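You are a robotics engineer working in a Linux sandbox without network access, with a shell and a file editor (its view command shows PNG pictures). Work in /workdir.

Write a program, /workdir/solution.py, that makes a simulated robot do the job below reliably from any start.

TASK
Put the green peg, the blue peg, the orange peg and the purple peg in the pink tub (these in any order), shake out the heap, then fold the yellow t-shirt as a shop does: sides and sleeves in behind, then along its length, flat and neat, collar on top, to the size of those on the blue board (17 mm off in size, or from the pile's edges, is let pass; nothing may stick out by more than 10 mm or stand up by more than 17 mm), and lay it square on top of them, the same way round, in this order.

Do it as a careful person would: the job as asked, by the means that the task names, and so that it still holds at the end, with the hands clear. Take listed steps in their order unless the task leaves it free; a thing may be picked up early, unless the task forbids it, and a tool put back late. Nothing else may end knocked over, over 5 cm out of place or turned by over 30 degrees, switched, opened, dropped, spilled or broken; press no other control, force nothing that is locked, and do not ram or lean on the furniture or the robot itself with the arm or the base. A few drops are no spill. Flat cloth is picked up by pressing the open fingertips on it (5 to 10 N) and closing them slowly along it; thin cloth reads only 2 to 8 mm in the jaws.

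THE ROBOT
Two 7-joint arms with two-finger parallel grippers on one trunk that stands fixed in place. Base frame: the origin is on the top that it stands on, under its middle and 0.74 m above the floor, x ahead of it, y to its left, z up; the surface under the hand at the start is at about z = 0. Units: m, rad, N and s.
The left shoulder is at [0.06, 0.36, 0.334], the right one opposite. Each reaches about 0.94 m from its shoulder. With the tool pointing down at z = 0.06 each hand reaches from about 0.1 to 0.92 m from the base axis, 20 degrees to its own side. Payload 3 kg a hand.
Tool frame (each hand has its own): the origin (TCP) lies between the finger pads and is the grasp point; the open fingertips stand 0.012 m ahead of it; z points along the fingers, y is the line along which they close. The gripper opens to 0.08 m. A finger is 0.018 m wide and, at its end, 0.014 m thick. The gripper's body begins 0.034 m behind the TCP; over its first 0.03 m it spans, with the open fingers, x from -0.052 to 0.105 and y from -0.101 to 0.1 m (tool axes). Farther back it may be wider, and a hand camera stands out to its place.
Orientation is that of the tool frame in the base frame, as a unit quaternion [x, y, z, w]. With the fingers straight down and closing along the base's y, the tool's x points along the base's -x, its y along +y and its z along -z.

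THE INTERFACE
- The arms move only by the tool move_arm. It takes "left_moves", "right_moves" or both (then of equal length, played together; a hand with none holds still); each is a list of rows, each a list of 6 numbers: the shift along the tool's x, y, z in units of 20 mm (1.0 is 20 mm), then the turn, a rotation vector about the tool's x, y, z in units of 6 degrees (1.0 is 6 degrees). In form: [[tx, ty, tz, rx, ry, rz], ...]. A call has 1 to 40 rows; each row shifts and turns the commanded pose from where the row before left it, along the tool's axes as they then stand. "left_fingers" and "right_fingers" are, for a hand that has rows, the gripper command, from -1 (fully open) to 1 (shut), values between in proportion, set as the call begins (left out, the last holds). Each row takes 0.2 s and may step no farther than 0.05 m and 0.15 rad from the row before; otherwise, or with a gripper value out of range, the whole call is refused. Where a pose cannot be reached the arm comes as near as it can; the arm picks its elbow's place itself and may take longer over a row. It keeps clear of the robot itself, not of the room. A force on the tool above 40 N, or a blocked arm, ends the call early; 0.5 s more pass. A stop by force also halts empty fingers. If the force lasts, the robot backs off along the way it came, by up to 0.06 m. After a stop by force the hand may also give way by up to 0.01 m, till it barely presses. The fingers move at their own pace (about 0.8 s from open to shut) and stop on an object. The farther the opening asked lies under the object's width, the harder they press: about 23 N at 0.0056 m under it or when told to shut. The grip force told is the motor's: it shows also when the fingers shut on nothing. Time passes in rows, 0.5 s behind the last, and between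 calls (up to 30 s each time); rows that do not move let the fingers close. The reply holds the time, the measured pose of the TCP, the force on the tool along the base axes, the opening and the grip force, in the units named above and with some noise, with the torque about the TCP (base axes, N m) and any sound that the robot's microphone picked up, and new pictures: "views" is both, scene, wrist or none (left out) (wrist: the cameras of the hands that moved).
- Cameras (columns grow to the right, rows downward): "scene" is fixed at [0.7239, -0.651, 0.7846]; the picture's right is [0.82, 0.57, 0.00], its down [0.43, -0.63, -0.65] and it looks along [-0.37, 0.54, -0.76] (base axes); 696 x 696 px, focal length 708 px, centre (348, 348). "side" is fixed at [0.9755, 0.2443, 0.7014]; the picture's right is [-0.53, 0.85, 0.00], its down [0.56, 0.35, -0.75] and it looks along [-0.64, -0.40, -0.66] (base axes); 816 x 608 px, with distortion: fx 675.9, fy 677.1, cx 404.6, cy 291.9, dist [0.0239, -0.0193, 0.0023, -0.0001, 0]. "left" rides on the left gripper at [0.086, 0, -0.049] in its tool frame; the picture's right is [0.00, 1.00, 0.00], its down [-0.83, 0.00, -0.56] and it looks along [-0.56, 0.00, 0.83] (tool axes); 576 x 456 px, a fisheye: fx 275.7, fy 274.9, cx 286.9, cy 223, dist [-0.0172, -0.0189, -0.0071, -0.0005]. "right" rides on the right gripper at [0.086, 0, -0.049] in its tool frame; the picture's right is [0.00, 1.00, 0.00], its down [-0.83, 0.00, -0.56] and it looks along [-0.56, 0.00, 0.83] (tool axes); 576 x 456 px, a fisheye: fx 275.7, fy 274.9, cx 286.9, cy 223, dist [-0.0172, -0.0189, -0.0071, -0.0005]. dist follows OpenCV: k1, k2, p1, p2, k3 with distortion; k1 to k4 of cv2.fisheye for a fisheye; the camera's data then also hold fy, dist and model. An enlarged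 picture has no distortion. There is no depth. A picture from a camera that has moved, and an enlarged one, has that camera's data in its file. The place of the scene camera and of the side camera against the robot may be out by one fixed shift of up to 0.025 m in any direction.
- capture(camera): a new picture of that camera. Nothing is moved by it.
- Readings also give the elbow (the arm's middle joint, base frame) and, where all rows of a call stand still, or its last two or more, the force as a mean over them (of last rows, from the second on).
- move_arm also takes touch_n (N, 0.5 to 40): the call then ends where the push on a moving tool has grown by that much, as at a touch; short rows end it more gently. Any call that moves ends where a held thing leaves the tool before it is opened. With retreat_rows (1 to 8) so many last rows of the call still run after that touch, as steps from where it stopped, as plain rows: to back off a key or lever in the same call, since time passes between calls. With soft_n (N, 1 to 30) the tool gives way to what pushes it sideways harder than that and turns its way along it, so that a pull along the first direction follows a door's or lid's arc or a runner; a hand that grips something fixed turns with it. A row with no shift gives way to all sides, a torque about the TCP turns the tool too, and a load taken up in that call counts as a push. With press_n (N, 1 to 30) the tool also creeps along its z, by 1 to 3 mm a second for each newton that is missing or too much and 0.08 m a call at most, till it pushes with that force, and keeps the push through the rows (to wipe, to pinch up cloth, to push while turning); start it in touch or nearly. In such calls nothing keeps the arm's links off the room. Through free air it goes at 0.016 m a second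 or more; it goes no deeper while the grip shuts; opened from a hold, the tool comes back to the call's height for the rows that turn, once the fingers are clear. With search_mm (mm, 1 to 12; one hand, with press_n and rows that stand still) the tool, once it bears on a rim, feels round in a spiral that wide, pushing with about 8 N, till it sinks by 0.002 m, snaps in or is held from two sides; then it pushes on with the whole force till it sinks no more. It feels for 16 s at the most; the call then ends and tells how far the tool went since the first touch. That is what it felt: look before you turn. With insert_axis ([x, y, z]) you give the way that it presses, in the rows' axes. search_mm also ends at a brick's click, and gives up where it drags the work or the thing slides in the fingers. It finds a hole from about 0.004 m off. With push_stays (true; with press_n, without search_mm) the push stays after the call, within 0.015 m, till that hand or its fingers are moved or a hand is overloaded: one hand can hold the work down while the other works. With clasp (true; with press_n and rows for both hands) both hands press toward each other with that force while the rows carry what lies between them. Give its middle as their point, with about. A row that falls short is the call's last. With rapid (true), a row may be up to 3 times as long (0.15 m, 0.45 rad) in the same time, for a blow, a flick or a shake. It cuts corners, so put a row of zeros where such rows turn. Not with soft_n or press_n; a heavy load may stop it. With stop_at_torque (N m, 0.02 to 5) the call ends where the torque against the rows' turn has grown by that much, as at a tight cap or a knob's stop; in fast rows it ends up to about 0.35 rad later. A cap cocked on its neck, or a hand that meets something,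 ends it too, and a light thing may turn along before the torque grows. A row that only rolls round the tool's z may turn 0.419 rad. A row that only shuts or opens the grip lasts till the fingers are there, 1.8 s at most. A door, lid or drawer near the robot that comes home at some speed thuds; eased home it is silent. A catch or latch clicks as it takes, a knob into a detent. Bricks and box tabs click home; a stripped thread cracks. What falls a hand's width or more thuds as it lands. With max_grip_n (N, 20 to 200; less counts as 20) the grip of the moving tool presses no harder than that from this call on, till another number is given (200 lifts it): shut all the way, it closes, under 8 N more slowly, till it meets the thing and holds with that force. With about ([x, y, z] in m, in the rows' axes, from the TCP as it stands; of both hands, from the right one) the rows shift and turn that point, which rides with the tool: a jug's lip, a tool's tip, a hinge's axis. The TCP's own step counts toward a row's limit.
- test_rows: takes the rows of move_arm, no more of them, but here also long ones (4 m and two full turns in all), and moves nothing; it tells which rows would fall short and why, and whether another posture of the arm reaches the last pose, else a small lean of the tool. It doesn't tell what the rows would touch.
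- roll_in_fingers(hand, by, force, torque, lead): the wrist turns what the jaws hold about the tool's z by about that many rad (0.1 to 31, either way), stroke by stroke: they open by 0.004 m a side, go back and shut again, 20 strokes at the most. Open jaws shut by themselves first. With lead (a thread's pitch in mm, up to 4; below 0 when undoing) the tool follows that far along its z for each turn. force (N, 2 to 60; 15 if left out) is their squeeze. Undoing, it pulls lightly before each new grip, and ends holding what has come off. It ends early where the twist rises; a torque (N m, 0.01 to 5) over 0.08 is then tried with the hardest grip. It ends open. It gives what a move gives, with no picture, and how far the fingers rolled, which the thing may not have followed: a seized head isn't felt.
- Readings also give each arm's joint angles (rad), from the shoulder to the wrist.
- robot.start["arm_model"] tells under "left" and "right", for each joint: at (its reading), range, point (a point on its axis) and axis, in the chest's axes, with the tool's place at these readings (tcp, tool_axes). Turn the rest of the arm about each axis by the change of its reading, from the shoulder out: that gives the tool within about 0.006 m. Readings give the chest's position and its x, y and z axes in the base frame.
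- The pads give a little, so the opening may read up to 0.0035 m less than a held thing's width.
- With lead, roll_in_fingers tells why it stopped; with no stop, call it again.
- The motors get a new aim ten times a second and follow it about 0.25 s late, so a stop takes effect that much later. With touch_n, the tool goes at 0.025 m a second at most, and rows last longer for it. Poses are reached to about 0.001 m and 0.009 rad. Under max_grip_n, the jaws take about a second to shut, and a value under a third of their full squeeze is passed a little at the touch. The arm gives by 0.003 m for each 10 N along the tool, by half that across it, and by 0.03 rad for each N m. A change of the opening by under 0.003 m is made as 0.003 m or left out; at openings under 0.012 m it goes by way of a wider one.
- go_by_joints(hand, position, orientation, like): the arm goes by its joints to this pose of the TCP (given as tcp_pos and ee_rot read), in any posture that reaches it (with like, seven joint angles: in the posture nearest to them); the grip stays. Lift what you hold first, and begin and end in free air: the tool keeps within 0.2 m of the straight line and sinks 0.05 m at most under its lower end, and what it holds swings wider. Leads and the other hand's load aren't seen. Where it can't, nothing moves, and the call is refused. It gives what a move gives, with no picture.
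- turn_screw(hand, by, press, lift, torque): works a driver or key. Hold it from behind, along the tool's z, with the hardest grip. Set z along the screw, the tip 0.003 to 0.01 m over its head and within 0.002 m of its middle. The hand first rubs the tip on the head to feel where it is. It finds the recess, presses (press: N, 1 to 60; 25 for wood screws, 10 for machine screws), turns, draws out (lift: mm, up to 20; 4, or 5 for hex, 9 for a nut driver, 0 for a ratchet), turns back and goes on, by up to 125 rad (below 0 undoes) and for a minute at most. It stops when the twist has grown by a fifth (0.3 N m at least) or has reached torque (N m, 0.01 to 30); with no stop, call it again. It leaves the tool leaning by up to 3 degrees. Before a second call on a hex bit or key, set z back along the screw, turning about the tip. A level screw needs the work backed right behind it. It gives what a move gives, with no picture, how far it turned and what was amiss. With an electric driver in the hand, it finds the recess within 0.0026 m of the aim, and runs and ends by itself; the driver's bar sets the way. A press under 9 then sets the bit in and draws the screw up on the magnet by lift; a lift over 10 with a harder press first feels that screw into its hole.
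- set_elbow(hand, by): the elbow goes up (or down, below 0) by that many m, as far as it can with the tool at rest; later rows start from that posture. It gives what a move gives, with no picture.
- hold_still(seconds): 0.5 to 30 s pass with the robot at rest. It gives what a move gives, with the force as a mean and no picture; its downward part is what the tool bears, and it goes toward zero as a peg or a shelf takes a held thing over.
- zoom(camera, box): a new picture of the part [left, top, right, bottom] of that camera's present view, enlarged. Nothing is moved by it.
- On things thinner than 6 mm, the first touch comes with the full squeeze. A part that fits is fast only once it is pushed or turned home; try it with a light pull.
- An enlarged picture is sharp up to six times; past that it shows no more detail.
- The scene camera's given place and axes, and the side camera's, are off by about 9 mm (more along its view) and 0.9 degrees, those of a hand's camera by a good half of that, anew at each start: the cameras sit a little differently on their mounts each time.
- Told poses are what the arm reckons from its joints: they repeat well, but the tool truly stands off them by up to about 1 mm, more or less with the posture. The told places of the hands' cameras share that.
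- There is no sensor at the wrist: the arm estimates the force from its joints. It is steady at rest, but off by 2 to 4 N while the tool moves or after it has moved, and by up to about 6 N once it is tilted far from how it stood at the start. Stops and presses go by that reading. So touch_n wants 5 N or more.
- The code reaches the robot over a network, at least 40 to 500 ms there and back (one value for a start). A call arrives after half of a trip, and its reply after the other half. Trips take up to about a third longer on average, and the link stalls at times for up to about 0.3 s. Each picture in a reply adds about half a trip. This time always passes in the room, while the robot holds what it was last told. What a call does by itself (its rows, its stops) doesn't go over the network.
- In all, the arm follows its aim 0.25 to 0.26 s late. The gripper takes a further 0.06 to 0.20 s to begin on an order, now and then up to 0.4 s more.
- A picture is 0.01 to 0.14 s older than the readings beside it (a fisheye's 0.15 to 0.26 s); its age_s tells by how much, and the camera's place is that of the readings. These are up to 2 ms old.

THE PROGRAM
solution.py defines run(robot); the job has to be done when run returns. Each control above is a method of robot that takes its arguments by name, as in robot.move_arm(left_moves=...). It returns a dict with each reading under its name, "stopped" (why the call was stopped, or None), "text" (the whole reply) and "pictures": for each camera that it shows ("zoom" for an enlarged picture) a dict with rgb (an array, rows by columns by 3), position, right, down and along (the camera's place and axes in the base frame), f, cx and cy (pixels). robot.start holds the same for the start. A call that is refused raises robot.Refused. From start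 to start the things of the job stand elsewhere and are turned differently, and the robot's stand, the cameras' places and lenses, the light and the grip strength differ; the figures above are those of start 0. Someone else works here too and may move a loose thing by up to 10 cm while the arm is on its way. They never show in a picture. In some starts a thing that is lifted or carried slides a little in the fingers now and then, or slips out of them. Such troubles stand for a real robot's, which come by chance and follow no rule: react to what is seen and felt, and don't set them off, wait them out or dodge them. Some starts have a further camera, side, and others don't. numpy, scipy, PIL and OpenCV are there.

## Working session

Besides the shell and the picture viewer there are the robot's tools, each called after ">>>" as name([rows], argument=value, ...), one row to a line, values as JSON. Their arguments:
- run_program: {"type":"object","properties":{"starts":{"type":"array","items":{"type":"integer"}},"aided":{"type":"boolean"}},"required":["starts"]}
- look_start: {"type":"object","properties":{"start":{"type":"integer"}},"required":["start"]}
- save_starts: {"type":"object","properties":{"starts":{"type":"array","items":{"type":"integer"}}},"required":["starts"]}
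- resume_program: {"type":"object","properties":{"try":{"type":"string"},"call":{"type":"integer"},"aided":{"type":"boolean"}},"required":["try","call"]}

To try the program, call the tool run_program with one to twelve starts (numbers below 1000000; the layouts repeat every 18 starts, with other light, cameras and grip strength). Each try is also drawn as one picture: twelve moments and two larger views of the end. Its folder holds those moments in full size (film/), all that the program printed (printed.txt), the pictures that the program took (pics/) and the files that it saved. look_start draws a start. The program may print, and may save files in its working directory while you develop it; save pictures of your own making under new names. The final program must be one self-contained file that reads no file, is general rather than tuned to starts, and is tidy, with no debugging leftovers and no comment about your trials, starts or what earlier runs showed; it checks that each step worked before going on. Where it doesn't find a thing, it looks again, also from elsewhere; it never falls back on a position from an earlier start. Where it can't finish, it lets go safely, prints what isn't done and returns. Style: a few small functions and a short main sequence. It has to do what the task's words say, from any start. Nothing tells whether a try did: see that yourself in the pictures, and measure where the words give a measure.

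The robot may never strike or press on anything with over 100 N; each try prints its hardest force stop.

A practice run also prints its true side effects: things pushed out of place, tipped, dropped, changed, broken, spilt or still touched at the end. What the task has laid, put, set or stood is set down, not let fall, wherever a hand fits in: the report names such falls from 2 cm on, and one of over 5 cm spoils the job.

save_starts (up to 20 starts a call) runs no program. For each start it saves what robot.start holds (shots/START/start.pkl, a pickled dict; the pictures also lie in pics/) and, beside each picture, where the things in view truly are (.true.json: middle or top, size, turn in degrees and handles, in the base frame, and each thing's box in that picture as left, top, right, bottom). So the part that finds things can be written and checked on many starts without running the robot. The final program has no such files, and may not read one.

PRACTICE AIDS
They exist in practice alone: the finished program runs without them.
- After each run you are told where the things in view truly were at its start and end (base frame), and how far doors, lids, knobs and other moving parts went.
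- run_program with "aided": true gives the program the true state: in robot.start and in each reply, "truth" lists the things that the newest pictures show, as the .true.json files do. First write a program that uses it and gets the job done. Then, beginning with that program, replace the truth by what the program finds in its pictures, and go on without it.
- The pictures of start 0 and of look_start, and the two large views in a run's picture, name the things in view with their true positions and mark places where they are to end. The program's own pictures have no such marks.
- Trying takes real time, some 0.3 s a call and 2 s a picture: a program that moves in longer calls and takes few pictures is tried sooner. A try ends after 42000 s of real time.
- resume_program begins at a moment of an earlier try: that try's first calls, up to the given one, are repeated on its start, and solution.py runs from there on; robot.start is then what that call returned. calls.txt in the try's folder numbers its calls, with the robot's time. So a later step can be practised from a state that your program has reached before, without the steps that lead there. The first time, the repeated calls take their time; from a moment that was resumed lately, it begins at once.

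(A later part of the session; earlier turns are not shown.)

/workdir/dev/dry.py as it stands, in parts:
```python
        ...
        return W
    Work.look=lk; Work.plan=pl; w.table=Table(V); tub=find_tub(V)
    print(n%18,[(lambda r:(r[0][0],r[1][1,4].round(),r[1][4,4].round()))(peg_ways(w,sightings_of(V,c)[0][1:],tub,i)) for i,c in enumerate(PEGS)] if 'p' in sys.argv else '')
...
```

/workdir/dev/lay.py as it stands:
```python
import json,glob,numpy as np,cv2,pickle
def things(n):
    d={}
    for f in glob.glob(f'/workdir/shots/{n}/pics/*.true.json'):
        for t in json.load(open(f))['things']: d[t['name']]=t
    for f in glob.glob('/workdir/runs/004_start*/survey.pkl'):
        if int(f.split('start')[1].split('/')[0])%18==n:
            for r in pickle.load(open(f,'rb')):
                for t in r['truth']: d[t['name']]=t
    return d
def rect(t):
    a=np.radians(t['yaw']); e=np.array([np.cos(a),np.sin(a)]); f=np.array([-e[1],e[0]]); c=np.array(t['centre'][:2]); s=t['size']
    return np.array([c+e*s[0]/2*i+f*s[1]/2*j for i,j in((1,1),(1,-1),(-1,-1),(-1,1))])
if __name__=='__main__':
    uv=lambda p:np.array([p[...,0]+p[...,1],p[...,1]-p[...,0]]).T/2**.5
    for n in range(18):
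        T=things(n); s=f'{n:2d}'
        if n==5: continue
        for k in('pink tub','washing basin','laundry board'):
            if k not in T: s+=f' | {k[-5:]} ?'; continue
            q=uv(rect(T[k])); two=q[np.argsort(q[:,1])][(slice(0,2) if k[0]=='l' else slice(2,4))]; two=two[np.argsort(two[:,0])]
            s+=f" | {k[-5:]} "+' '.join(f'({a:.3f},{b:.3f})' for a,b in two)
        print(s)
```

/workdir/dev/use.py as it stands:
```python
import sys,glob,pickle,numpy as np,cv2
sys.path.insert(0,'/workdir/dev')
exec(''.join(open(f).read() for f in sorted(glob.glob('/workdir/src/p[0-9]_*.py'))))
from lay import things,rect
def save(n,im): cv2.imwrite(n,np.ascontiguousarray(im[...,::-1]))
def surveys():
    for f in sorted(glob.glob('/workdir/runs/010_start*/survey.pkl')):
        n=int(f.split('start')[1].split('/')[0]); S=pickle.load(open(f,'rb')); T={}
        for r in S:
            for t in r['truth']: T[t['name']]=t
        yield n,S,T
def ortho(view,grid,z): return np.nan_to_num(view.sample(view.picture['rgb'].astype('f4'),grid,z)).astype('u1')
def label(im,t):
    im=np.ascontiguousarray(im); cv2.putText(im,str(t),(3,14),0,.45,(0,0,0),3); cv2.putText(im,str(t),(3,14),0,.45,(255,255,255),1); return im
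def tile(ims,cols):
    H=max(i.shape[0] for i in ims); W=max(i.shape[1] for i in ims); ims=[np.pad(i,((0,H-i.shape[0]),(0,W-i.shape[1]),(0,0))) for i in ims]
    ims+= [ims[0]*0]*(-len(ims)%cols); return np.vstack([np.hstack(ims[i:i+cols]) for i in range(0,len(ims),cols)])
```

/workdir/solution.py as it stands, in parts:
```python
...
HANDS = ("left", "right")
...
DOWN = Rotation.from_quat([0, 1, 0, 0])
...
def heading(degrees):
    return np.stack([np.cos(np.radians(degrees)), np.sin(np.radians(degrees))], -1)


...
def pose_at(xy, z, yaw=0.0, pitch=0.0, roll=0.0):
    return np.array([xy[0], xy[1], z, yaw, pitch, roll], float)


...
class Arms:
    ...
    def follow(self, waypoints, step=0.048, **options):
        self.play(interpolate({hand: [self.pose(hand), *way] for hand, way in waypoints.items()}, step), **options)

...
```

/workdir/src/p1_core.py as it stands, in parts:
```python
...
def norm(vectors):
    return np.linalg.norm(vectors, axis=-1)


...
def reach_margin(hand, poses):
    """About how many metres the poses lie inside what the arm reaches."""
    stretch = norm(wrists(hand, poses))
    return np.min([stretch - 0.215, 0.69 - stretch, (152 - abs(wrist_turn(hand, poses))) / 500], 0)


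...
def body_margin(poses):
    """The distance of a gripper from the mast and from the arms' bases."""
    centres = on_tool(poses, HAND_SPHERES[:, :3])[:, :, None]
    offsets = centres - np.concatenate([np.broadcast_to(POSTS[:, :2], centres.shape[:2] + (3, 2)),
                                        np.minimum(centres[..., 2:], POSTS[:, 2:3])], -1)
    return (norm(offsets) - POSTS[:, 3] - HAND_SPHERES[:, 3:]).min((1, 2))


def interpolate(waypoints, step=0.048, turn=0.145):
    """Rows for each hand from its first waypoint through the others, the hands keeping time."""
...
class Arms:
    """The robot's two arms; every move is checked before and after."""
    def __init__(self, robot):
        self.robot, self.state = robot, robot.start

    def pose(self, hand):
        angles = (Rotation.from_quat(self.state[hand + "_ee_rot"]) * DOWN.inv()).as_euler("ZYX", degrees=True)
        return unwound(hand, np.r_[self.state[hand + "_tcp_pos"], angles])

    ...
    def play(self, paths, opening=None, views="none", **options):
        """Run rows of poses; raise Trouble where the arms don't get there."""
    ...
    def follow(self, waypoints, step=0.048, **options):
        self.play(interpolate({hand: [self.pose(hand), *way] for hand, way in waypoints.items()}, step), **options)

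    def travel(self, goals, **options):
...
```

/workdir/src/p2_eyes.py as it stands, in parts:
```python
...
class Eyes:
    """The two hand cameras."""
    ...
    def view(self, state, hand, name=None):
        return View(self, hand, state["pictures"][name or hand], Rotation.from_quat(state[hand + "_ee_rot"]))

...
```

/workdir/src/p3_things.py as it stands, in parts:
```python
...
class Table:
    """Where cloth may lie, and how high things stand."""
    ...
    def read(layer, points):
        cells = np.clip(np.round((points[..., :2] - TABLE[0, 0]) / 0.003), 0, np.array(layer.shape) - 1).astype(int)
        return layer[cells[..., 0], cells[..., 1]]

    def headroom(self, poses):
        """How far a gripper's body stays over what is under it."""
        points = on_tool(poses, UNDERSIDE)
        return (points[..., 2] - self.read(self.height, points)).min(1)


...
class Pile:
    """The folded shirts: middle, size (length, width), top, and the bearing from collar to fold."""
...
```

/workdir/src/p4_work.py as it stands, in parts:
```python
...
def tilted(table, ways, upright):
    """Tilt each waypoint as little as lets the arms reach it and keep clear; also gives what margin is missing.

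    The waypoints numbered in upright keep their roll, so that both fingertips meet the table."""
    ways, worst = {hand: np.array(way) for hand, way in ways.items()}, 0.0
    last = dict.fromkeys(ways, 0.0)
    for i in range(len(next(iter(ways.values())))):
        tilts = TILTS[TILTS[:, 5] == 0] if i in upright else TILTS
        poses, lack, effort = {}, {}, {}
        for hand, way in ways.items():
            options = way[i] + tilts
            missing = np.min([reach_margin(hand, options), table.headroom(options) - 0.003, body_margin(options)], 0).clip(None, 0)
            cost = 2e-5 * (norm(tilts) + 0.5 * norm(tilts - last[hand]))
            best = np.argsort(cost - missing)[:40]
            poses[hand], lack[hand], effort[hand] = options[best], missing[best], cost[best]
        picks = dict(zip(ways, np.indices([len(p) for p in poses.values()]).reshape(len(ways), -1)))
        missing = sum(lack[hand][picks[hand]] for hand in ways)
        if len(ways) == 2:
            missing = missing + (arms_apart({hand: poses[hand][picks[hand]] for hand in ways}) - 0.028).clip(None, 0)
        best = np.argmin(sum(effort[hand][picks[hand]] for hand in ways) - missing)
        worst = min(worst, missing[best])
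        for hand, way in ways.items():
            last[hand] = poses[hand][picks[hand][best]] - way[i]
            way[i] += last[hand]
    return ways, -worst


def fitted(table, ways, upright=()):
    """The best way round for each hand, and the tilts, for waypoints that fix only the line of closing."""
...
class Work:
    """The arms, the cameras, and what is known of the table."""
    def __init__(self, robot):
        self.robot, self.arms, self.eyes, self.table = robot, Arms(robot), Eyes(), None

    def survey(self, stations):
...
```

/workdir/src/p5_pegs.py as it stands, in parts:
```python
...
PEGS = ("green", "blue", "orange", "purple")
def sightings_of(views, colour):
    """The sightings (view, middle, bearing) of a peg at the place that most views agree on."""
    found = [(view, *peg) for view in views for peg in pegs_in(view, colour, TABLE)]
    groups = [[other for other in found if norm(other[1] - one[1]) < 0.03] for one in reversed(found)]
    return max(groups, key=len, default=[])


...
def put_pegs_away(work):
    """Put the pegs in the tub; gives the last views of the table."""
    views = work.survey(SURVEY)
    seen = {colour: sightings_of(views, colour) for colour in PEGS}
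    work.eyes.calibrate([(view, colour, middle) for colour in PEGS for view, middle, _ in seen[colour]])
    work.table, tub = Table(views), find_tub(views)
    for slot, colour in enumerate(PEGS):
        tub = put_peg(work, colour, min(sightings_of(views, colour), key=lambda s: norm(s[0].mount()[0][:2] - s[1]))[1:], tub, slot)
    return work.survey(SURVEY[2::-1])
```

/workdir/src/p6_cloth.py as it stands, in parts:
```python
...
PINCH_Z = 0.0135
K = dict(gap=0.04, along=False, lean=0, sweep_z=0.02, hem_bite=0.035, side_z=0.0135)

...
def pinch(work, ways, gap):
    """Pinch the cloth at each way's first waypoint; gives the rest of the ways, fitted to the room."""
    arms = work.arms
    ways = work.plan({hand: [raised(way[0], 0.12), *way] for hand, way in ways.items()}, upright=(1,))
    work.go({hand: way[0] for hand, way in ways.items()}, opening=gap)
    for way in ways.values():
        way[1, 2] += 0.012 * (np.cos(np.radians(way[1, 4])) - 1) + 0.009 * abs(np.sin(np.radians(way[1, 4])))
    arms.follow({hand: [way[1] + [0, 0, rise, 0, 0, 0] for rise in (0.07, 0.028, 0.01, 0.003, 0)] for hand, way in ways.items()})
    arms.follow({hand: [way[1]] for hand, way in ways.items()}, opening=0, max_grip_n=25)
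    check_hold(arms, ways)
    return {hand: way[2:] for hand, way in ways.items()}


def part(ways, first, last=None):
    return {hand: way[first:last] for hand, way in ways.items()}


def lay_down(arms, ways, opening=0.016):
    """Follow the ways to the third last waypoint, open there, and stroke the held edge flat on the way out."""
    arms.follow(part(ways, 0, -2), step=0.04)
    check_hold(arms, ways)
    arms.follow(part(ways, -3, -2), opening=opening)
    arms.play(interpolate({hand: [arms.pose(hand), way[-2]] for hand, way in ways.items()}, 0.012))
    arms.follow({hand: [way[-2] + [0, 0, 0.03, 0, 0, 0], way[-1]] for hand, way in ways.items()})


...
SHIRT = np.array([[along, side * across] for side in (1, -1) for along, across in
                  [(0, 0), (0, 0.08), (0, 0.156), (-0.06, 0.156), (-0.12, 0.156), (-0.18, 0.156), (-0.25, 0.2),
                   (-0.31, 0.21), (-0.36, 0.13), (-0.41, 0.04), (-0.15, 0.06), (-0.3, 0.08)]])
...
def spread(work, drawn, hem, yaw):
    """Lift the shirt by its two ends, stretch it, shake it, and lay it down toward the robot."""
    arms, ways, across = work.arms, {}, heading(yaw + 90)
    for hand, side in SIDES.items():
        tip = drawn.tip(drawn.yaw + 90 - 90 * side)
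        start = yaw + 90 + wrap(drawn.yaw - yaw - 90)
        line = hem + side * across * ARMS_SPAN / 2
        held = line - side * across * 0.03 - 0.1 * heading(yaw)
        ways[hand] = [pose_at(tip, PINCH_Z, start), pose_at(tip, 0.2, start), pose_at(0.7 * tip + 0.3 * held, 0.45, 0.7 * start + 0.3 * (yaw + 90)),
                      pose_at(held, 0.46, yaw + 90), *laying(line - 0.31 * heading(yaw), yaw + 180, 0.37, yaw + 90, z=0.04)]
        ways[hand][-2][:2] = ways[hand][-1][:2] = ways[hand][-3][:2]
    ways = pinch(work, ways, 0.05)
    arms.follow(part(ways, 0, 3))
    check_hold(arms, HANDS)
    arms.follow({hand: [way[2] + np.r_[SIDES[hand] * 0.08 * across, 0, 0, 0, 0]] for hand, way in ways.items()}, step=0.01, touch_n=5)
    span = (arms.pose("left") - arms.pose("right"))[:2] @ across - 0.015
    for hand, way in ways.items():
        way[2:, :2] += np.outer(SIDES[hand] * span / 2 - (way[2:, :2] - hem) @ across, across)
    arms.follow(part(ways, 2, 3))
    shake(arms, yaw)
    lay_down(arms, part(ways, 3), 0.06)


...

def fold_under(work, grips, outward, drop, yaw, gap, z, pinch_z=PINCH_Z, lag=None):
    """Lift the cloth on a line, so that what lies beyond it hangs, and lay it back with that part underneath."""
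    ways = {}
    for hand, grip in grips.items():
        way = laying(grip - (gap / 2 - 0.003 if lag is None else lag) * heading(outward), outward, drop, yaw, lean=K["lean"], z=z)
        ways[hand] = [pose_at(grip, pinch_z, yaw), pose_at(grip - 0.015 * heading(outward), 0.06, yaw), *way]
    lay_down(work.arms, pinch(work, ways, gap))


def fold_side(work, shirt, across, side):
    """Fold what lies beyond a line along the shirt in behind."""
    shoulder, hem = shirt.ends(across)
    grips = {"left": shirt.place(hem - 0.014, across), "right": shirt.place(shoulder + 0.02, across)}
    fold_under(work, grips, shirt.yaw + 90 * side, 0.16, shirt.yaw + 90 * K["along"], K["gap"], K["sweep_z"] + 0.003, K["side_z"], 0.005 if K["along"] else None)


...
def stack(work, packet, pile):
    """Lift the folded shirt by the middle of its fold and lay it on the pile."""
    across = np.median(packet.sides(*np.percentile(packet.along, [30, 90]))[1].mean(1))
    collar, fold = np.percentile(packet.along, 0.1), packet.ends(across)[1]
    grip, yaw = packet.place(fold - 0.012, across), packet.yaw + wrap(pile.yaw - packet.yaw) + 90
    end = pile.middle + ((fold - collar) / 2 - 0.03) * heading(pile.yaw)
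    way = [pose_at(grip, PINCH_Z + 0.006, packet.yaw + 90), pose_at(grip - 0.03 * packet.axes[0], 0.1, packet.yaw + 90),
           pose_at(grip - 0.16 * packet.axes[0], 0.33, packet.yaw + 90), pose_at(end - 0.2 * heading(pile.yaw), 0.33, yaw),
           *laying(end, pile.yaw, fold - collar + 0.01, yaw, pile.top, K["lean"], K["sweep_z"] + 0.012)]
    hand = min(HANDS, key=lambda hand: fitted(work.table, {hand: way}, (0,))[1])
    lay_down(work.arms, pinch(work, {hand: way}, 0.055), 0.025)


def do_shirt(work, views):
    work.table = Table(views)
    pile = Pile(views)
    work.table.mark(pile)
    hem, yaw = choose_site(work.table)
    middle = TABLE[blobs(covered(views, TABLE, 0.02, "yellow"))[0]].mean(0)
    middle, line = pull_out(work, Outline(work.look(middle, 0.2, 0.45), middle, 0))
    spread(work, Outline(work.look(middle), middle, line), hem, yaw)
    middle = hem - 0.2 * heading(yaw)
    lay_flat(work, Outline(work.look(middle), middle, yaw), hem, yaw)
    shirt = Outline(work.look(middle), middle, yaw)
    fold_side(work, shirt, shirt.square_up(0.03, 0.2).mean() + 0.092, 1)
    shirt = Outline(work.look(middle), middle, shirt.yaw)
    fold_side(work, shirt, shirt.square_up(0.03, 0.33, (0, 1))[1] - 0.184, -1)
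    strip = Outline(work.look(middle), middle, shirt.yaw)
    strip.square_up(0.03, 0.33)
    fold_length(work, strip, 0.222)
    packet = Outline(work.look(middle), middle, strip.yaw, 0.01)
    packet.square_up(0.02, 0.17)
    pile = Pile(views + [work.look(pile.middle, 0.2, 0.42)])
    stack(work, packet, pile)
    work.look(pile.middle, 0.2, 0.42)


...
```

```bash
cd /workdir; python3 - <<'E'
s=open('src/p6_cloth.py').read()
s=s.replace("for rise in (0.07, 0.028, 0.01, 0.003, 0)]","for rise in (0.03, 0.01, 0.003, 0)]")
s=s.replace("side * across * 0.03 - 0.1 * heading(yaw)","side * across * 0.03 - 0.2 * heading(yaw)")
s=s.replace("pose_at(end - 0.2 * heading(pile.yaw), 0.33, yaw),","pose_at(end - 0.12 * heading(pile.yaw) - 0.12 * packet.axes[1], 0.33, yaw),")
s=s.replace("packet.yaw + 90), pose_at(end","packet.yaw + 90),\n           pose_at(end")
s=s.replace('''shirt.yaw + 90 * K["along"], K["gap"], K["sweep_z"] + 0.003, K["side_z"], 0.005 if K["along"] else None)''','''shirt.yaw, K["gap"], K["sweep_z"] + 0.003, K["side_z"])''')
s=s.replace("pinch_z=PINCH_Z, lag=None):","pinch_z=PINCH_Z):").replace("(gap / 2 - 0.003 if lag is None else lag)","(gap / 2 - 0.003)").replace("along=False, ","")
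open('src/p6_cloth.py','w').write(s)
E
cat > dev/log.py <<'E'


# ---- dev: logging
import os, sys, time, pickle, traceback
START = int(os.getcwd().split('start')[-1]) if 'start' in os.getcwd() else 0
LOG = open('log.txt', 'w'); T0 = time.time(); DEV = dict(n=0, shots=True)
def log(*a): print(*a, file=LOG, flush=True)
def stack_names(): return '/'.join([f.name for f in traceback.extract_stack() if f.filename == __file__ or 'solution' in f.filename][2:-2][-4:])
def shirt_truth(r):
    for t in r.get('truth') or []:
        if t['name'] == 'yellow t-shirt': return {k: v for k, v in t.items() if k not in ('name', 'box')}
class Spy:
    def __init__(s, robot): s.r, s.start, s.Refused = robot, robot.start, robot.Refused
    def __getattr__(s, name):
        def call(**k):
            DEV['n'] += 1; where = stack_names()
            if DEV['shots'] and name == 'move_arm' and k.get('views') == 'none' and ('max_grip_n' in k or 'rapid' in k or DEV.pop('snap', 0)): k['views'] = 'both'
            try: r = getattr(s.r, name)(**k)
            except s.Refused as e: log(DEV['n'], name, where, 'REFUSED', e); raise
            line = f"{DEV['n']} {name} {where} t={r.get('time')} real={time.time() - T0:.0f} {r.get('stopped') or ''}"
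            for h in HANDS:
                if h + '_moves' in k or name == 'set_elbow':
                    e = (Rotation.from_quat(r[h + '_ee_rot']) * DOWN.inv()).as_euler('ZYX', degrees=True).round().astype(int).tolist()
                    line += f" | {h[0]}{len(k.get(h + '_moves', []))} {r[h + '_tcp_pos']} {e} F{r[h + '_force']} g{r[h + '_finger_gap']} {r[h + '_grip_force']} el{np.round(r[h + '_elbow'], 2).tolist()}"
            log(line)
            extra = [l for l in r.get('text', '').split('\n') if l and l.split(':')[0].split('_')[-1] not in ('time', 'pos', 'rot', 'force', 'torque', 'gap', 'joint angles', 'elbow', 'chest position', 'chest axes', 'mean force') and 'joints allow' not in l]
            if extra: log('      ', extra)
            if r.get('pictures') and shirt_truth(r) and 'peg' not in where and 'survey' not in where:
                DEV['truth'] = shirt_truth(r); log('      SHIRT', DEV['truth'])
            return r
        return call
_look = Work.look
def look_saved(s, middle, *a, **k):
    v = _look(s, middle, *a, **k); t = DEV.get('truth') or {}
    pickle.dump((v.picture, v.hand, v.tool.as_quat(), s.eyes.error, s.eyes.table_colour, middle, t), open(f"look{DEV['n']:03d}.pkl", 'wb'))
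    return v
Work.look = look_saved
_plan = Work.plan
def plan_logged(s, ways, upright=()):
    W, lack = fitted(s.table, ways, upright); log('   PLAN lack %.3f' % lack)
    for h in W: log('      ', h, [[*q[:3].round(3).tolist(), *q[3:].round().astype(int).tolist()] for q in W[h]])
    return W
Work.plan = plan_logged
_lay = lay_down
def lay_snapped(arms, ways, *a, **k):
    if DEV['shots']:
        z = next(iter(ways.values()))[:-2, 2]; top = max([i for i in range(len(z)) if z[i] > z.max() - 0.045])
        DEV['snap'] = 1; arms.follow(part(ways, 0, top + 1), step=0.04); ways = part(ways, top + 1); DEV['snap'] = 1
    return _lay(arms, ways, *a, **k)
lay_down = lay_snapped
_run = run
def run(robot):
    K.update(VARIANTS.get(START, {})); log(K)
    try: (MAIN or _run)(Spy(robot))
    except Exception as e:
        log(traceback.format_exc()); print('STOP', DEV['n'], repr(e), [f.name for f in traceback.extract_tb(e.__traceback__)][2:])
    print('calls', DEV['n'], 'real %.0f' % (time.time() - T0))
MAIN = None; VARIANTS = {}
E
cat > dev/x1.py <<'E'
VARIANTS = {126: dict(gap=.04, lean=0, sweep_z=.02, hem_bite=.035), 128: dict(gap=.055, lean=0, sweep_z=.017, hem_bite=.026),
            132: dict(gap=.03, lean=0, sweep_z=.017, hem_bite=.02), 133: dict(gap=.04, lean=25, sweep_z=.023, hem_bite=.035),
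            135: dict(gap=.055, lean=25, sweep_z=.023, hem_bite=.026), 127: dict(gap=.04, lean=0, sweep_z=.024, hem_bite=.026, side_z=.012)}
E
cat > dev/mk.sh <<'E'
#!/bin/bash
# mk.sh [dev files...] : build solution.py
cd /workdir; cat src/p[0-9]_*.py > solution.py; for f in "$@"; do cat dev/$f.py >> solution.py; done; python3 -m py_compile solution.py && wc -l solution.py
E
chmod +x dev/mk.sh; dev/mk.sh log x1; cd dev; timeout 570 python3 dry.py 0 1 2 6 7 9 lean=25 2>&1 | sed 's/np.float64//g'
python3 - <<'E'
from use import *
for n,S,T in surveys():
    eyes=Eyes(); V=[eyes.view(r,h) for r in S for h in HANDS]; V3=V[0:2]+V[6:10]
    tb=Table(V); tb3=Table(V3); print(n%18,[len(sightings_of(V,c)) for c in PEGS],'3-view table diff',((tb.height>0)!=(tb3.height>0))[tb.room>-0.05].sum(),Pile(V3).yaw.round(), end='; ')
E
```

```text
931 solution.py
0 
   !! 29 lay_flat do_shirt left ((-0.002), 2, 1, [0.45, 0.21, 0.02, -40.0, 5.0, -25.0])
   !! 37 fold_under fold_side left ((-0.011), 2, 1, [0.48, 0.18, 0.02, -130.0, 0.0, 10.0])
   calls 64 time 172
1 
   calls 64 time 180
2 
   calls 64 time 172
6 
   !! 45 fold_under fold_side left ((-0.021), 2, 1, [0.59, -0.01, 0.02, -135.0, 0.0, -10.0])
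   calls 64 time 172
7 
   !! 29 lay_flat do_shirt left ((-0.004), 2, 2, [0.44, 0.18, 0.02, -45.0, 2.5, -25.0])
   !! 37 fold_under fold_side left ((-0.011), 2, 1, [0.47, 0.14, 0.02, -135.0, 0.0, 10.0])
   calls 64 time 172
9 
   !! 45 fold_under fold_side left ((-0.021), 2, 1, [0.6, 0.04, 0.02, -130.0, -0.0, -10.0])
   !! 64 go look right ((-0.002), 0, 13, [0.35, 0.3, 0.27, 45.85, 13.0, -4.09])
   calls 64 time 177Traceback (most recent call last):
  File "<stdin>", line 4, in <module>
AttributeError: 'float' object has no attribute 'round'
```

```bash
cd /workdir; python3 - <<'E'
s=open('src/p4_work.py').read()
s=s.replace('''            missing = np.min([reach_margin(hand, options), table.headroom(options) - 0.003, body_margin(options)], 0).clip(None, 0)
''','''            level = [other for other in way[max(i - 1, 0):i + 2] if other[2] == way[i, 2] and norm(other[:2] - way[i, :2]) < 0.06]
            room = [table.headroom(np.c_[np.tile(other[:3], (len(tilts), 1)), options[:, 3:]]) - 0.002 for other in level]
            missing = np.min([reach_margin(hand, options), body_margin(options), *room], 0).clip(None, 0)
''')
s=s.replace('''        self.robot, self.arms, self.eyes, self.table = robot, Arms(robot), Eyes(), None
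''','''        self.robot, self.arms, self.eyes = robot, Arms(robot), Eyes()

    @property
    def table(self):
        return self.arms.table
''')
open('src/p4_work.py','w').write(s)
for f in('src/p5_pegs.py','src/p6_cloth.py'):
    s=open(f).read().replace("work.table, tub = Table","work.arms.table, tub = Table").replace("work.table = Table","work.arms.table = Table")
    s=s.replace("arms.play(interpolate({hand: [arms.pose(hand), way[-2]] for hand, way in ways.items()}, 0.012))","arms.follow(part(ways, -2, -1), step=0.012)")
    open(f,'w').write(s)
s=open('src/p1_core.py').read()
s=s.replace("self.robot, self.state = robot, robot.start","self.robot, self.state, self.table = robot, robot.start, None")
s=s.replace('''        self.play(interpolate({hand: [self.pose(hand), *way] for hand, way in waypoints.items()}, step), **options)
''','''        """Go through waypoints, rising where a gripper's body would meet something."""
        paths = interpolate({hand: [self.pose(hand), *way] for hand, way in waypoints.items()}, step)
        for path in paths.values():
            path[:, 2] -= self.table.headroom(path).clip(None, 0) if self.table else 0
        self.play(interpolate({hand: [self.pose(hand), *path] for hand, path in paths.items()}, 0.049, 0.148), **options)
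''')
open('src/p1_core.py','w').write(s)
E
sed -i 's/w.table=Table/w.arms.table=Table/' dev/dry.py; dev/mk.sh log x1; cd dev; timeout 570 python3 dry.py 0 6 9 3 lean=25 2>&1 | sed 's/np.float64//g'
python3 - <<'E'
from use import *
for n,S,T in surveys():
    eyes=Eyes(); V=[eyes.view(r,h) for r in S for h in HANDS]; V3=V[0:2]+V[6:10]
    tb=Table(V); tb3=Table(V3); print(n%18,[len(sightings_of(V,c)) for c in PEGS],'3-view table diff',((tb.height>0)!=(tb3.height>0))[tb.room>-0.05].sum(),round(Pile(V3).yaw), end='; ')
E
```

```text
941 solution.py
0 
   calls 64 time 172
3 
   fold_under lack 0.013 
   calls 64 time 173
6 
   calls 64 time 172
9 
   !! 64 go look right ((-0.002), 0, 13, [0.35, 0.3, 0.27, 45.85, 13.0, -4.09])
   calls 64 time 177
0 [8, 7, 6, 8] 3-view table diff 4055 44; 1 [8, 8, 6, 8] 3-view table diff 3825 62; 2 [7, 5, 4, 8] 3-view table diff 2186 35; 3 [8, 7, 5, 8] 3-view table diff 2666 28; 4 [8, 8, 3, 6] 3-view table diff 3215 30; 5 [6, 7, 6, 8] 3-view table diff 2212 -17; 6 [8, 6, 4, 8] 3-view table diff 3851 46; 7 [8, 9, 5, 8] 3-view table diff 2420 42; 8 [8, 5, 2, 5] 3-view table diff 1671 26; 9 [8, 6, 4, 8] 3-view table diff 5243 46; 11 [8, 7, 7, 8] 3-view table diff 4403 70; 12 [8, 8, 6, 8] 3-view table diff 4417 41; 
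```

>>> run_program(starts=[126,127,128,132,133,135], aided=true)

```text
start 126: the program ran to its end; ended at 107 s after 30 calls; force stops 0; side effects: ts peg3 is still touched; picture: runs/011_start126/film.png
truly, at the start (base frame, m): green peg middle [0.622, 0.008, 0.009], turned 157.0 degrees; tub top [0.553, -0.319, 0.004], turned 114.0 degrees; blue peg middle [0.556, 0.096, 0.009], turned 135.0 degrees; orange peg middle [0.479, 0.177, 0.009], turned 149.0 degrees; purple peg middle [0.545, -0.037, 0.009], turned -84.0 degrees; yellow t-shirt middle [0.464, -0.528, 0.032], its own corners (two of the hem, then the upper outer ends) [[0.522, -0.473, 0.001], [0.471, -0.526, 0.001], [0.362, -0.484, 0.001], [0.555, -0.551, 0.001]], the middle of its top edge [0.385, -0.565, 0.005], 21% lying open; pink tub middle [0.553, -0.319, 0.028], turned 114.0 degrees
truly, at the end (base frame, m): green peg middle [0.531, -0.317, 0.013], turned 68.0 degrees; tub top [0.553, -0.319, 0.004], turned 114.0 degrees; blue peg middle [0.567, -0.325, 0.013], turned 68.0 degrees; orange peg middle [0.545, -0.336, 0.03], turned 159.0 degrees; purple peg middle [0.557, -0.302, 0.17], turned -20.0 degrees; yellow t-shirt middle [0.464, -0.528, 0.032], its own corners (two of the hem, then the upper outer ends) [[0.522, -0.473, 0.001], [0.471, -0.526, 0.001], [0.362, -0.484, 0.001], [0.555, -0.551, 0.001]], the middle of its top edge [0.385, -0.565, 0.005], 21% lying open; pink tub middle [0.553, -0.319, 0.028], turned 114.0 degrees; washing basin middle [0.765, -0.215, 0.03], turned 133.0 degrees; churro press board middle [0.661, -0.343, -0.201], turned 135.0 degrees
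STOP 30 Trouble('the tub has gone from its place') ['put_pegs_away', 'put_peg']
calls 30 real 432

start 127: the program ran to its end; ended at 192 s after 57 calls; force stops 1, the hardest at 60 N; side effects: ts tub is still touched; ts shirt is still touched; picture: runs/011_start127/film.png
truly, at the start (base frame, m): green peg middle [0.619, 0.007, 0.009], turned 138.0 degrees; tub top [0.568, -0.321, 0.004], turned 136.0 degrees; blue peg middle [0.549, 0.101, 0.009], turned 73.0 degrees; orange peg middle [0.454, 0.172, 0.009], turned 146.0 degrees; purple peg middle [0.484, -0.02, 0.009], turned 153.0 degrees; yellow t-shirt middle [0.485, -0.524, 0.032], its own corners (two of the hem, then the upper outer ends) [[0.552, -0.481, 0.001], [0.492, -0.523, 0.001], [0.394, -0.46, 0.001], [0.57, -0.565, 0.001]], the middle of its top edge [0.4, -0.544, 0.005], 21% lying open; pink tub middle [0.568, -0.321, 0.028], turned 136.0 degrees; washing basin middle [0.732, -0.226, 0.03], turned 135.0 degrees
truly, at the end (base frame, m): green peg middle [0.553, -0.312, 0.012], turned 89.0 degrees; tub top [0.572, -0.323, 0.004], turned 136.0 degrees; blue peg middle [0.592, -0.315, 0.013], turned 90.0 degrees; orange peg middle [0.568, -0.337, 0.03], turned 178.0 degrees; purple peg middle [0.578, -0.3, 0.03], turned 180.0 degrees; yellow t-shirt middle [0.385, -0.1, 0.026], its own corners (two of the hem, then the upper outer ends) [[0.619, -0.061, 0.002], [0.368, 0.121, 0.012], [0.178, 0.023, 0.047], [0.516, -0.311, 0.06]], the middle of its top edge [0.383, -0.113, 0.002], 59% lying open; pink tub middle [0.572, -0.323, 0.028], turned 136.0 degrees; folded white t-shirt middle [0.207, 0.218, 0.039], turned 153.0 degrees; folded red t-shirt middle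 [0.213, 0.214, 0.018], turned 150.0 degrees; laundry board middle [0.211, 0.219, 0.004], turned 152.0 degrees; washing basin middle [0.732, -0.226, 0.03], turned 135.0 degrees
STOP 57 Trouble('a move fell short: stopped in row 13 (right hand): the force on the tool passed its limit at 60 N (the readings are from after the stop); the commanded pose is now the measured one') ['do_shirt', 'spread', 'lay_snapped', 'lay_down', 'follow', 'play']
calls 57 real 1328

start 128: the program ran to its end; ended at 176 s after 57 calls; force stops 1, the hardest at 52 N; side effects: ts tub is still touched; ts shirt is still touched; picture: runs/011_start128/film.png
truly, at the start (base frame, m): green peg middle [0.625, 0.03, 0.009], turned 109.0 degrees; tub top [0.584, -0.331, 0.004], turned 142.0 degrees; blue peg middle [0.423, -0.004, 0.009], turned -14.0 degrees; orange peg middle [0.475, 0.162, 0.009], turned 157.0 degrees; purple peg middle [0.534, -0.005, 0.009], turned 109.0 degrees; yellow t-shirt middle [0.521, -0.531, 0.032], its own corners (two of the hem, then the upper outer ends) [[0.567, -0.466, 0.001], [0.527, -0.528, 0.001], [0.412, -0.508, 0.001], [0.615, -0.536, 0.001]], the middle of its top edge [0.45, -0.583, 0.005], 20% lying open; pink tub middle [0.584, -0.331, 0.028], turned 142.0 degrees; folded white t-shirt middle [0.23, 0.206, 0.039], turned 126.0 degrees; folded red t-shirt middle [0.23, 0.209, 0.018], turned 123.0 degrees; washing basin middle [0.795, -0.237, 0.03], turned 134.0 degrees; laundry board middle [0.234, 0.206, 0.004], turned 125.0 degrees
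truly, at the end (base frame, m): green peg middle [0.566, -0.334, 0.013], turned 97.0 degrees; tub top [0.583, -0.333, 0.004], turned 143.0 degrees; blue peg middle [0.604, -0.329, 0.013], turned -84.0 degrees; orange peg middle [0.589, -0.351, 0.03], turned -174.0 degrees; purple peg middle [0.584, -0.313, 0.03], turned 9.0 degrees; yellow t-shirt middle [0.394, -0.091, 0.028], its own corners (two of the hem, then the upper outer ends) [[0.624, -0.045, 0.002], [0.361, 0.123, 0.002], [0.194, 0.029, 0.068], [0.521, -0.3, 0.065]], the middle of its top edge [0.393, -0.11, 0.002], 57% lying open; pink tub middle [0.583, -0.333, 0.028], turned 143.0 degrees; folded white t-shirt middle [0.23, 0.206, 0.039], turned 126.0 degrees; folded red t-shirt middle [0.23, 0.209, 0.018], turned 123.0 degrees; laundry board middle [0.234, 0.206, 0.004], turned 125.0 degrees; washing basin middle [0.795, -0.237, 0.03], turned 134.0 degrees
STOP 57 Trouble('a move fell short: stopped in row 13 (right hand): the force on the tool passed its limit at 52 N (the readings are from after the stop); the commanded pose is now the measured one') ['do_shirt', 'spread', 'lay_snapped', 'lay_down', 'follow', 'play']
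calls 57 real 1302

start 132: the program ran to its end; ended at 74 s after 16 calls; force stops 0; side effects: ts peg1 is still touched; picture: runs/011_start132/film.png
truly, at the start (base frame, m): green peg middle [0.616, 0.001, 0.009], turned -47.0 degrees; tub top [0.553, -0.306, 0.004], turned 157.0 degrees; blue peg middle [0.559, 0.077, 0.009], turned 140.0 degrees; orange peg middle [0.482, 0.179, 0.009], turned 121.0 degrees; purple peg middle [0.516, -0.062, 0.009], turned -93.0 degrees; yellow t-shirt middle [0.525, -0.53, 0.032], its own corners (two of the hem, then the upper outer ends) [[0.579, -0.472, 0.001], [0.532, -0.528, 0.001], [0.421, -0.493, 0.001], [0.618, -0.548, 0.001]], the middle of its top edge [0.448, -0.572, 0.005], 21% lying open; pink tub middle [0.553, -0.306, 0.028], turned 157.0 degrees; washing basin middle [0.736, -0.202, 0.03], turned 133.0 degrees
truly, at the end (base frame, m): green peg middle [0.548, -0.284, 0.013], turned 21.0 degrees; tub top [0.553, -0.304, 0.004], turned 156.0 degrees; blue peg middle [0.563, -0.318, 0.172], turned -158.0 degrees; orange peg middle [0.482, 0.179, 0.009], turned 121.0 degrees; purple peg middle [0.516, -0.062, 0.009], turned -93.0 degrees; yellow t-shirt middle [0.525, -0.53, 0.032], its own corners (two of the hem, then the upper outer ends) [[0.579, -0.472, 0.001], [0.532, -0.528, 0.001], [0.421, -0.493, 0.001], [0.618, -0.548, 0.001]], the middle of its top edge [0.448, -0.572, 0.005], 21% lying open; pink tub middle [0.553, -0.304, 0.028], turned 156.0 degrees; washing basin middle [0.736, -0.202, 0.03], turned 133.0 degrees
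STOP 16 Trouble('the tub has gone from its place') ['put_pegs_away', 'put_peg']
calls 16 real 277

start 133: the program ran to its end; ended at 183 s after 57 calls; force stops 1, the hardest at 45 N; side effects: ts shirt is still touched; picture: runs/011_start133/film.png
truly, at the start (base frame, m): green peg middle [0.62, 0.026, 0.009], turned 127.0 degrees; tub top [0.55, -0.322, 0.004], turned 112.0 degrees; blue peg middle [0.553, 0.105, 0.009], turned 122.0 degrees; orange peg middle [0.452, 0.165, 0.009], turned 126.0 degrees; purple peg middle [0.519, -0.095, 0.009], turned -120.0 degrees; yellow t-shirt middle [0.499, -0.512, 0.032], its own corners (two of the hem, then the upper outer ends) [[0.555, -0.455, 0.001], [0.507, -0.51, 0.001], [0.396, -0.473, 0.001], [0.592, -0.531, 0.001]], the middle of its top edge [0.422, -0.553, 0.005], 20% lying open; pink tub middle [0.55, -0.322, 0.028], turned 112.0 degrees
truly, at the end (base frame, m): green peg middle [0.533, -0.315, 0.013], turned 67.0 degrees; tub top [0.553, -0.324, 0.004], turned 112.0 degrees; blue peg middle [0.565, -0.331, 0.013], turned 67.0 degrees; orange peg middle [0.538, -0.335, 0.03], turned 159.0 degrees; purple peg middle [0.56, -0.302, 0.03], turned 158.0 degrees; yellow t-shirt middle [0.371, -0.076, 0.028], its own corners (two of the hem, then the upper outer ends) [[0.598, -0.033, 0.002], [0.329, 0.122, 0.005], [0.176, 0.041, 0.069], [0.499, -0.285, 0.055]], the middle of its top edge [0.362, -0.09, 0.002], 57% lying open; pink tub middle [0.553, -0.324, 0.028], turned 112.0 degrees; folded white t-shirt middle [0.266, 0.24, 0.039], turned 133.0 degrees; folded red t-shirt middle [0.268, 0.241, 0.018], turned 131.0 degrees; laundry board middle [0.27, 0.24, 0.004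], turned 132.0 degrees; washing basin middle [0.796, -0.25, 0.03], turned 125.0 degrees
STOP 57 Trouble('a move fell short: stopped in row 13 (right hand): the force on the tool passed its limit at 45 N (the readings are from after the stop); the commanded pose is now the measured one') ['do_shirt', 'spread', 'lay_snapped', 'lay_down', 'follow', 'play']
calls 57 real 1305

start 135: the program ran to its end; ended at 304 s after 95 calls; force stops 0; side effects: none; picture: runs/011_start135/film.png
truly, at the start (base frame, m): green peg middle [0.625, 0.013, 0.009], turned 131.0 degrees; tub top [0.568, -0.315, 0.004], turned 124.0 degrees; blue peg middle [0.534, 0.085, 0.009], turned 171.0 degrees; orange peg middle [0.48, 0.149, 0.009], turned 146.0 degrees; purple peg middle [0.496, -0.135, 0.009], turned 49.0 degrees; yellow t-shirt middle [0.499, -0.551, 0.032], its own corners (two of the hem, then the upper outer ends) [[0.536, -0.481, 0.001], [0.505, -0.548, 0.001], [0.388, -0.543, 0.001], [0.593, -0.544, 0.001]], the middle of its top edge [0.436, -0.612, 0.005], 21% lying open; pink tub middle [0.568, -0.315, 0.028], turned 124.0 degrees; washing basin middle [0.729, -0.18, 0.03], turned 139.0 degrees
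truly, at the end (base frame, m): green peg middle [0.555, -0.313, 0.013], turned 81.0 degrees; tub top [0.572, -0.324, 0.004], turned 129.0 degrees; blue peg middle [0.593, -0.322, 0.013], turned 83.0 degrees; orange peg middle [0.564, -0.34, 0.03], turned 172.0 degrees; purple peg middle [0.575, -0.303, 0.03], turned -7.0 degrees; yellow t-shirt middle [0.374, -0.071, 0.01], its own corners (two of the hem, then the upper outer ends) [[0.57, 0.056, 0.002], [0.495, 0.116, 0.01], [0.303, -0.17, 0.003], [0.309, -0.146, 0.016]], the middle of its top edge [0.236, -0.22, 0.002], 55% lying open; folded white t-shirt middle [0.259, 0.276, 0.039], turned 139.0 degrees; folded red t-shirt middle [0.262, 0.273, 0.018], turned 136.0 degrees; laundry board middle [0.263, 0.276, 0.004], turned 137.0 degrees; pink tub middle [0.572, -0.324, 0.028], turned 129.0 degrees; washing basin middle [0.73, -0.18, 0.03], turned 138.0 degrees
truly, parts that move: brown carton back bottom flap turns from 90 (shut) to 0 (open) degrees: 0 at the start, 0 to 0 on the way, 0 at the end
STOP 95 Trouble('a move fell short: out of reach') ['do_shirt', 'fold_length', 'fold_under', 'pinch', 'go', 'travel', 'play']
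calls 95 real 2435
```

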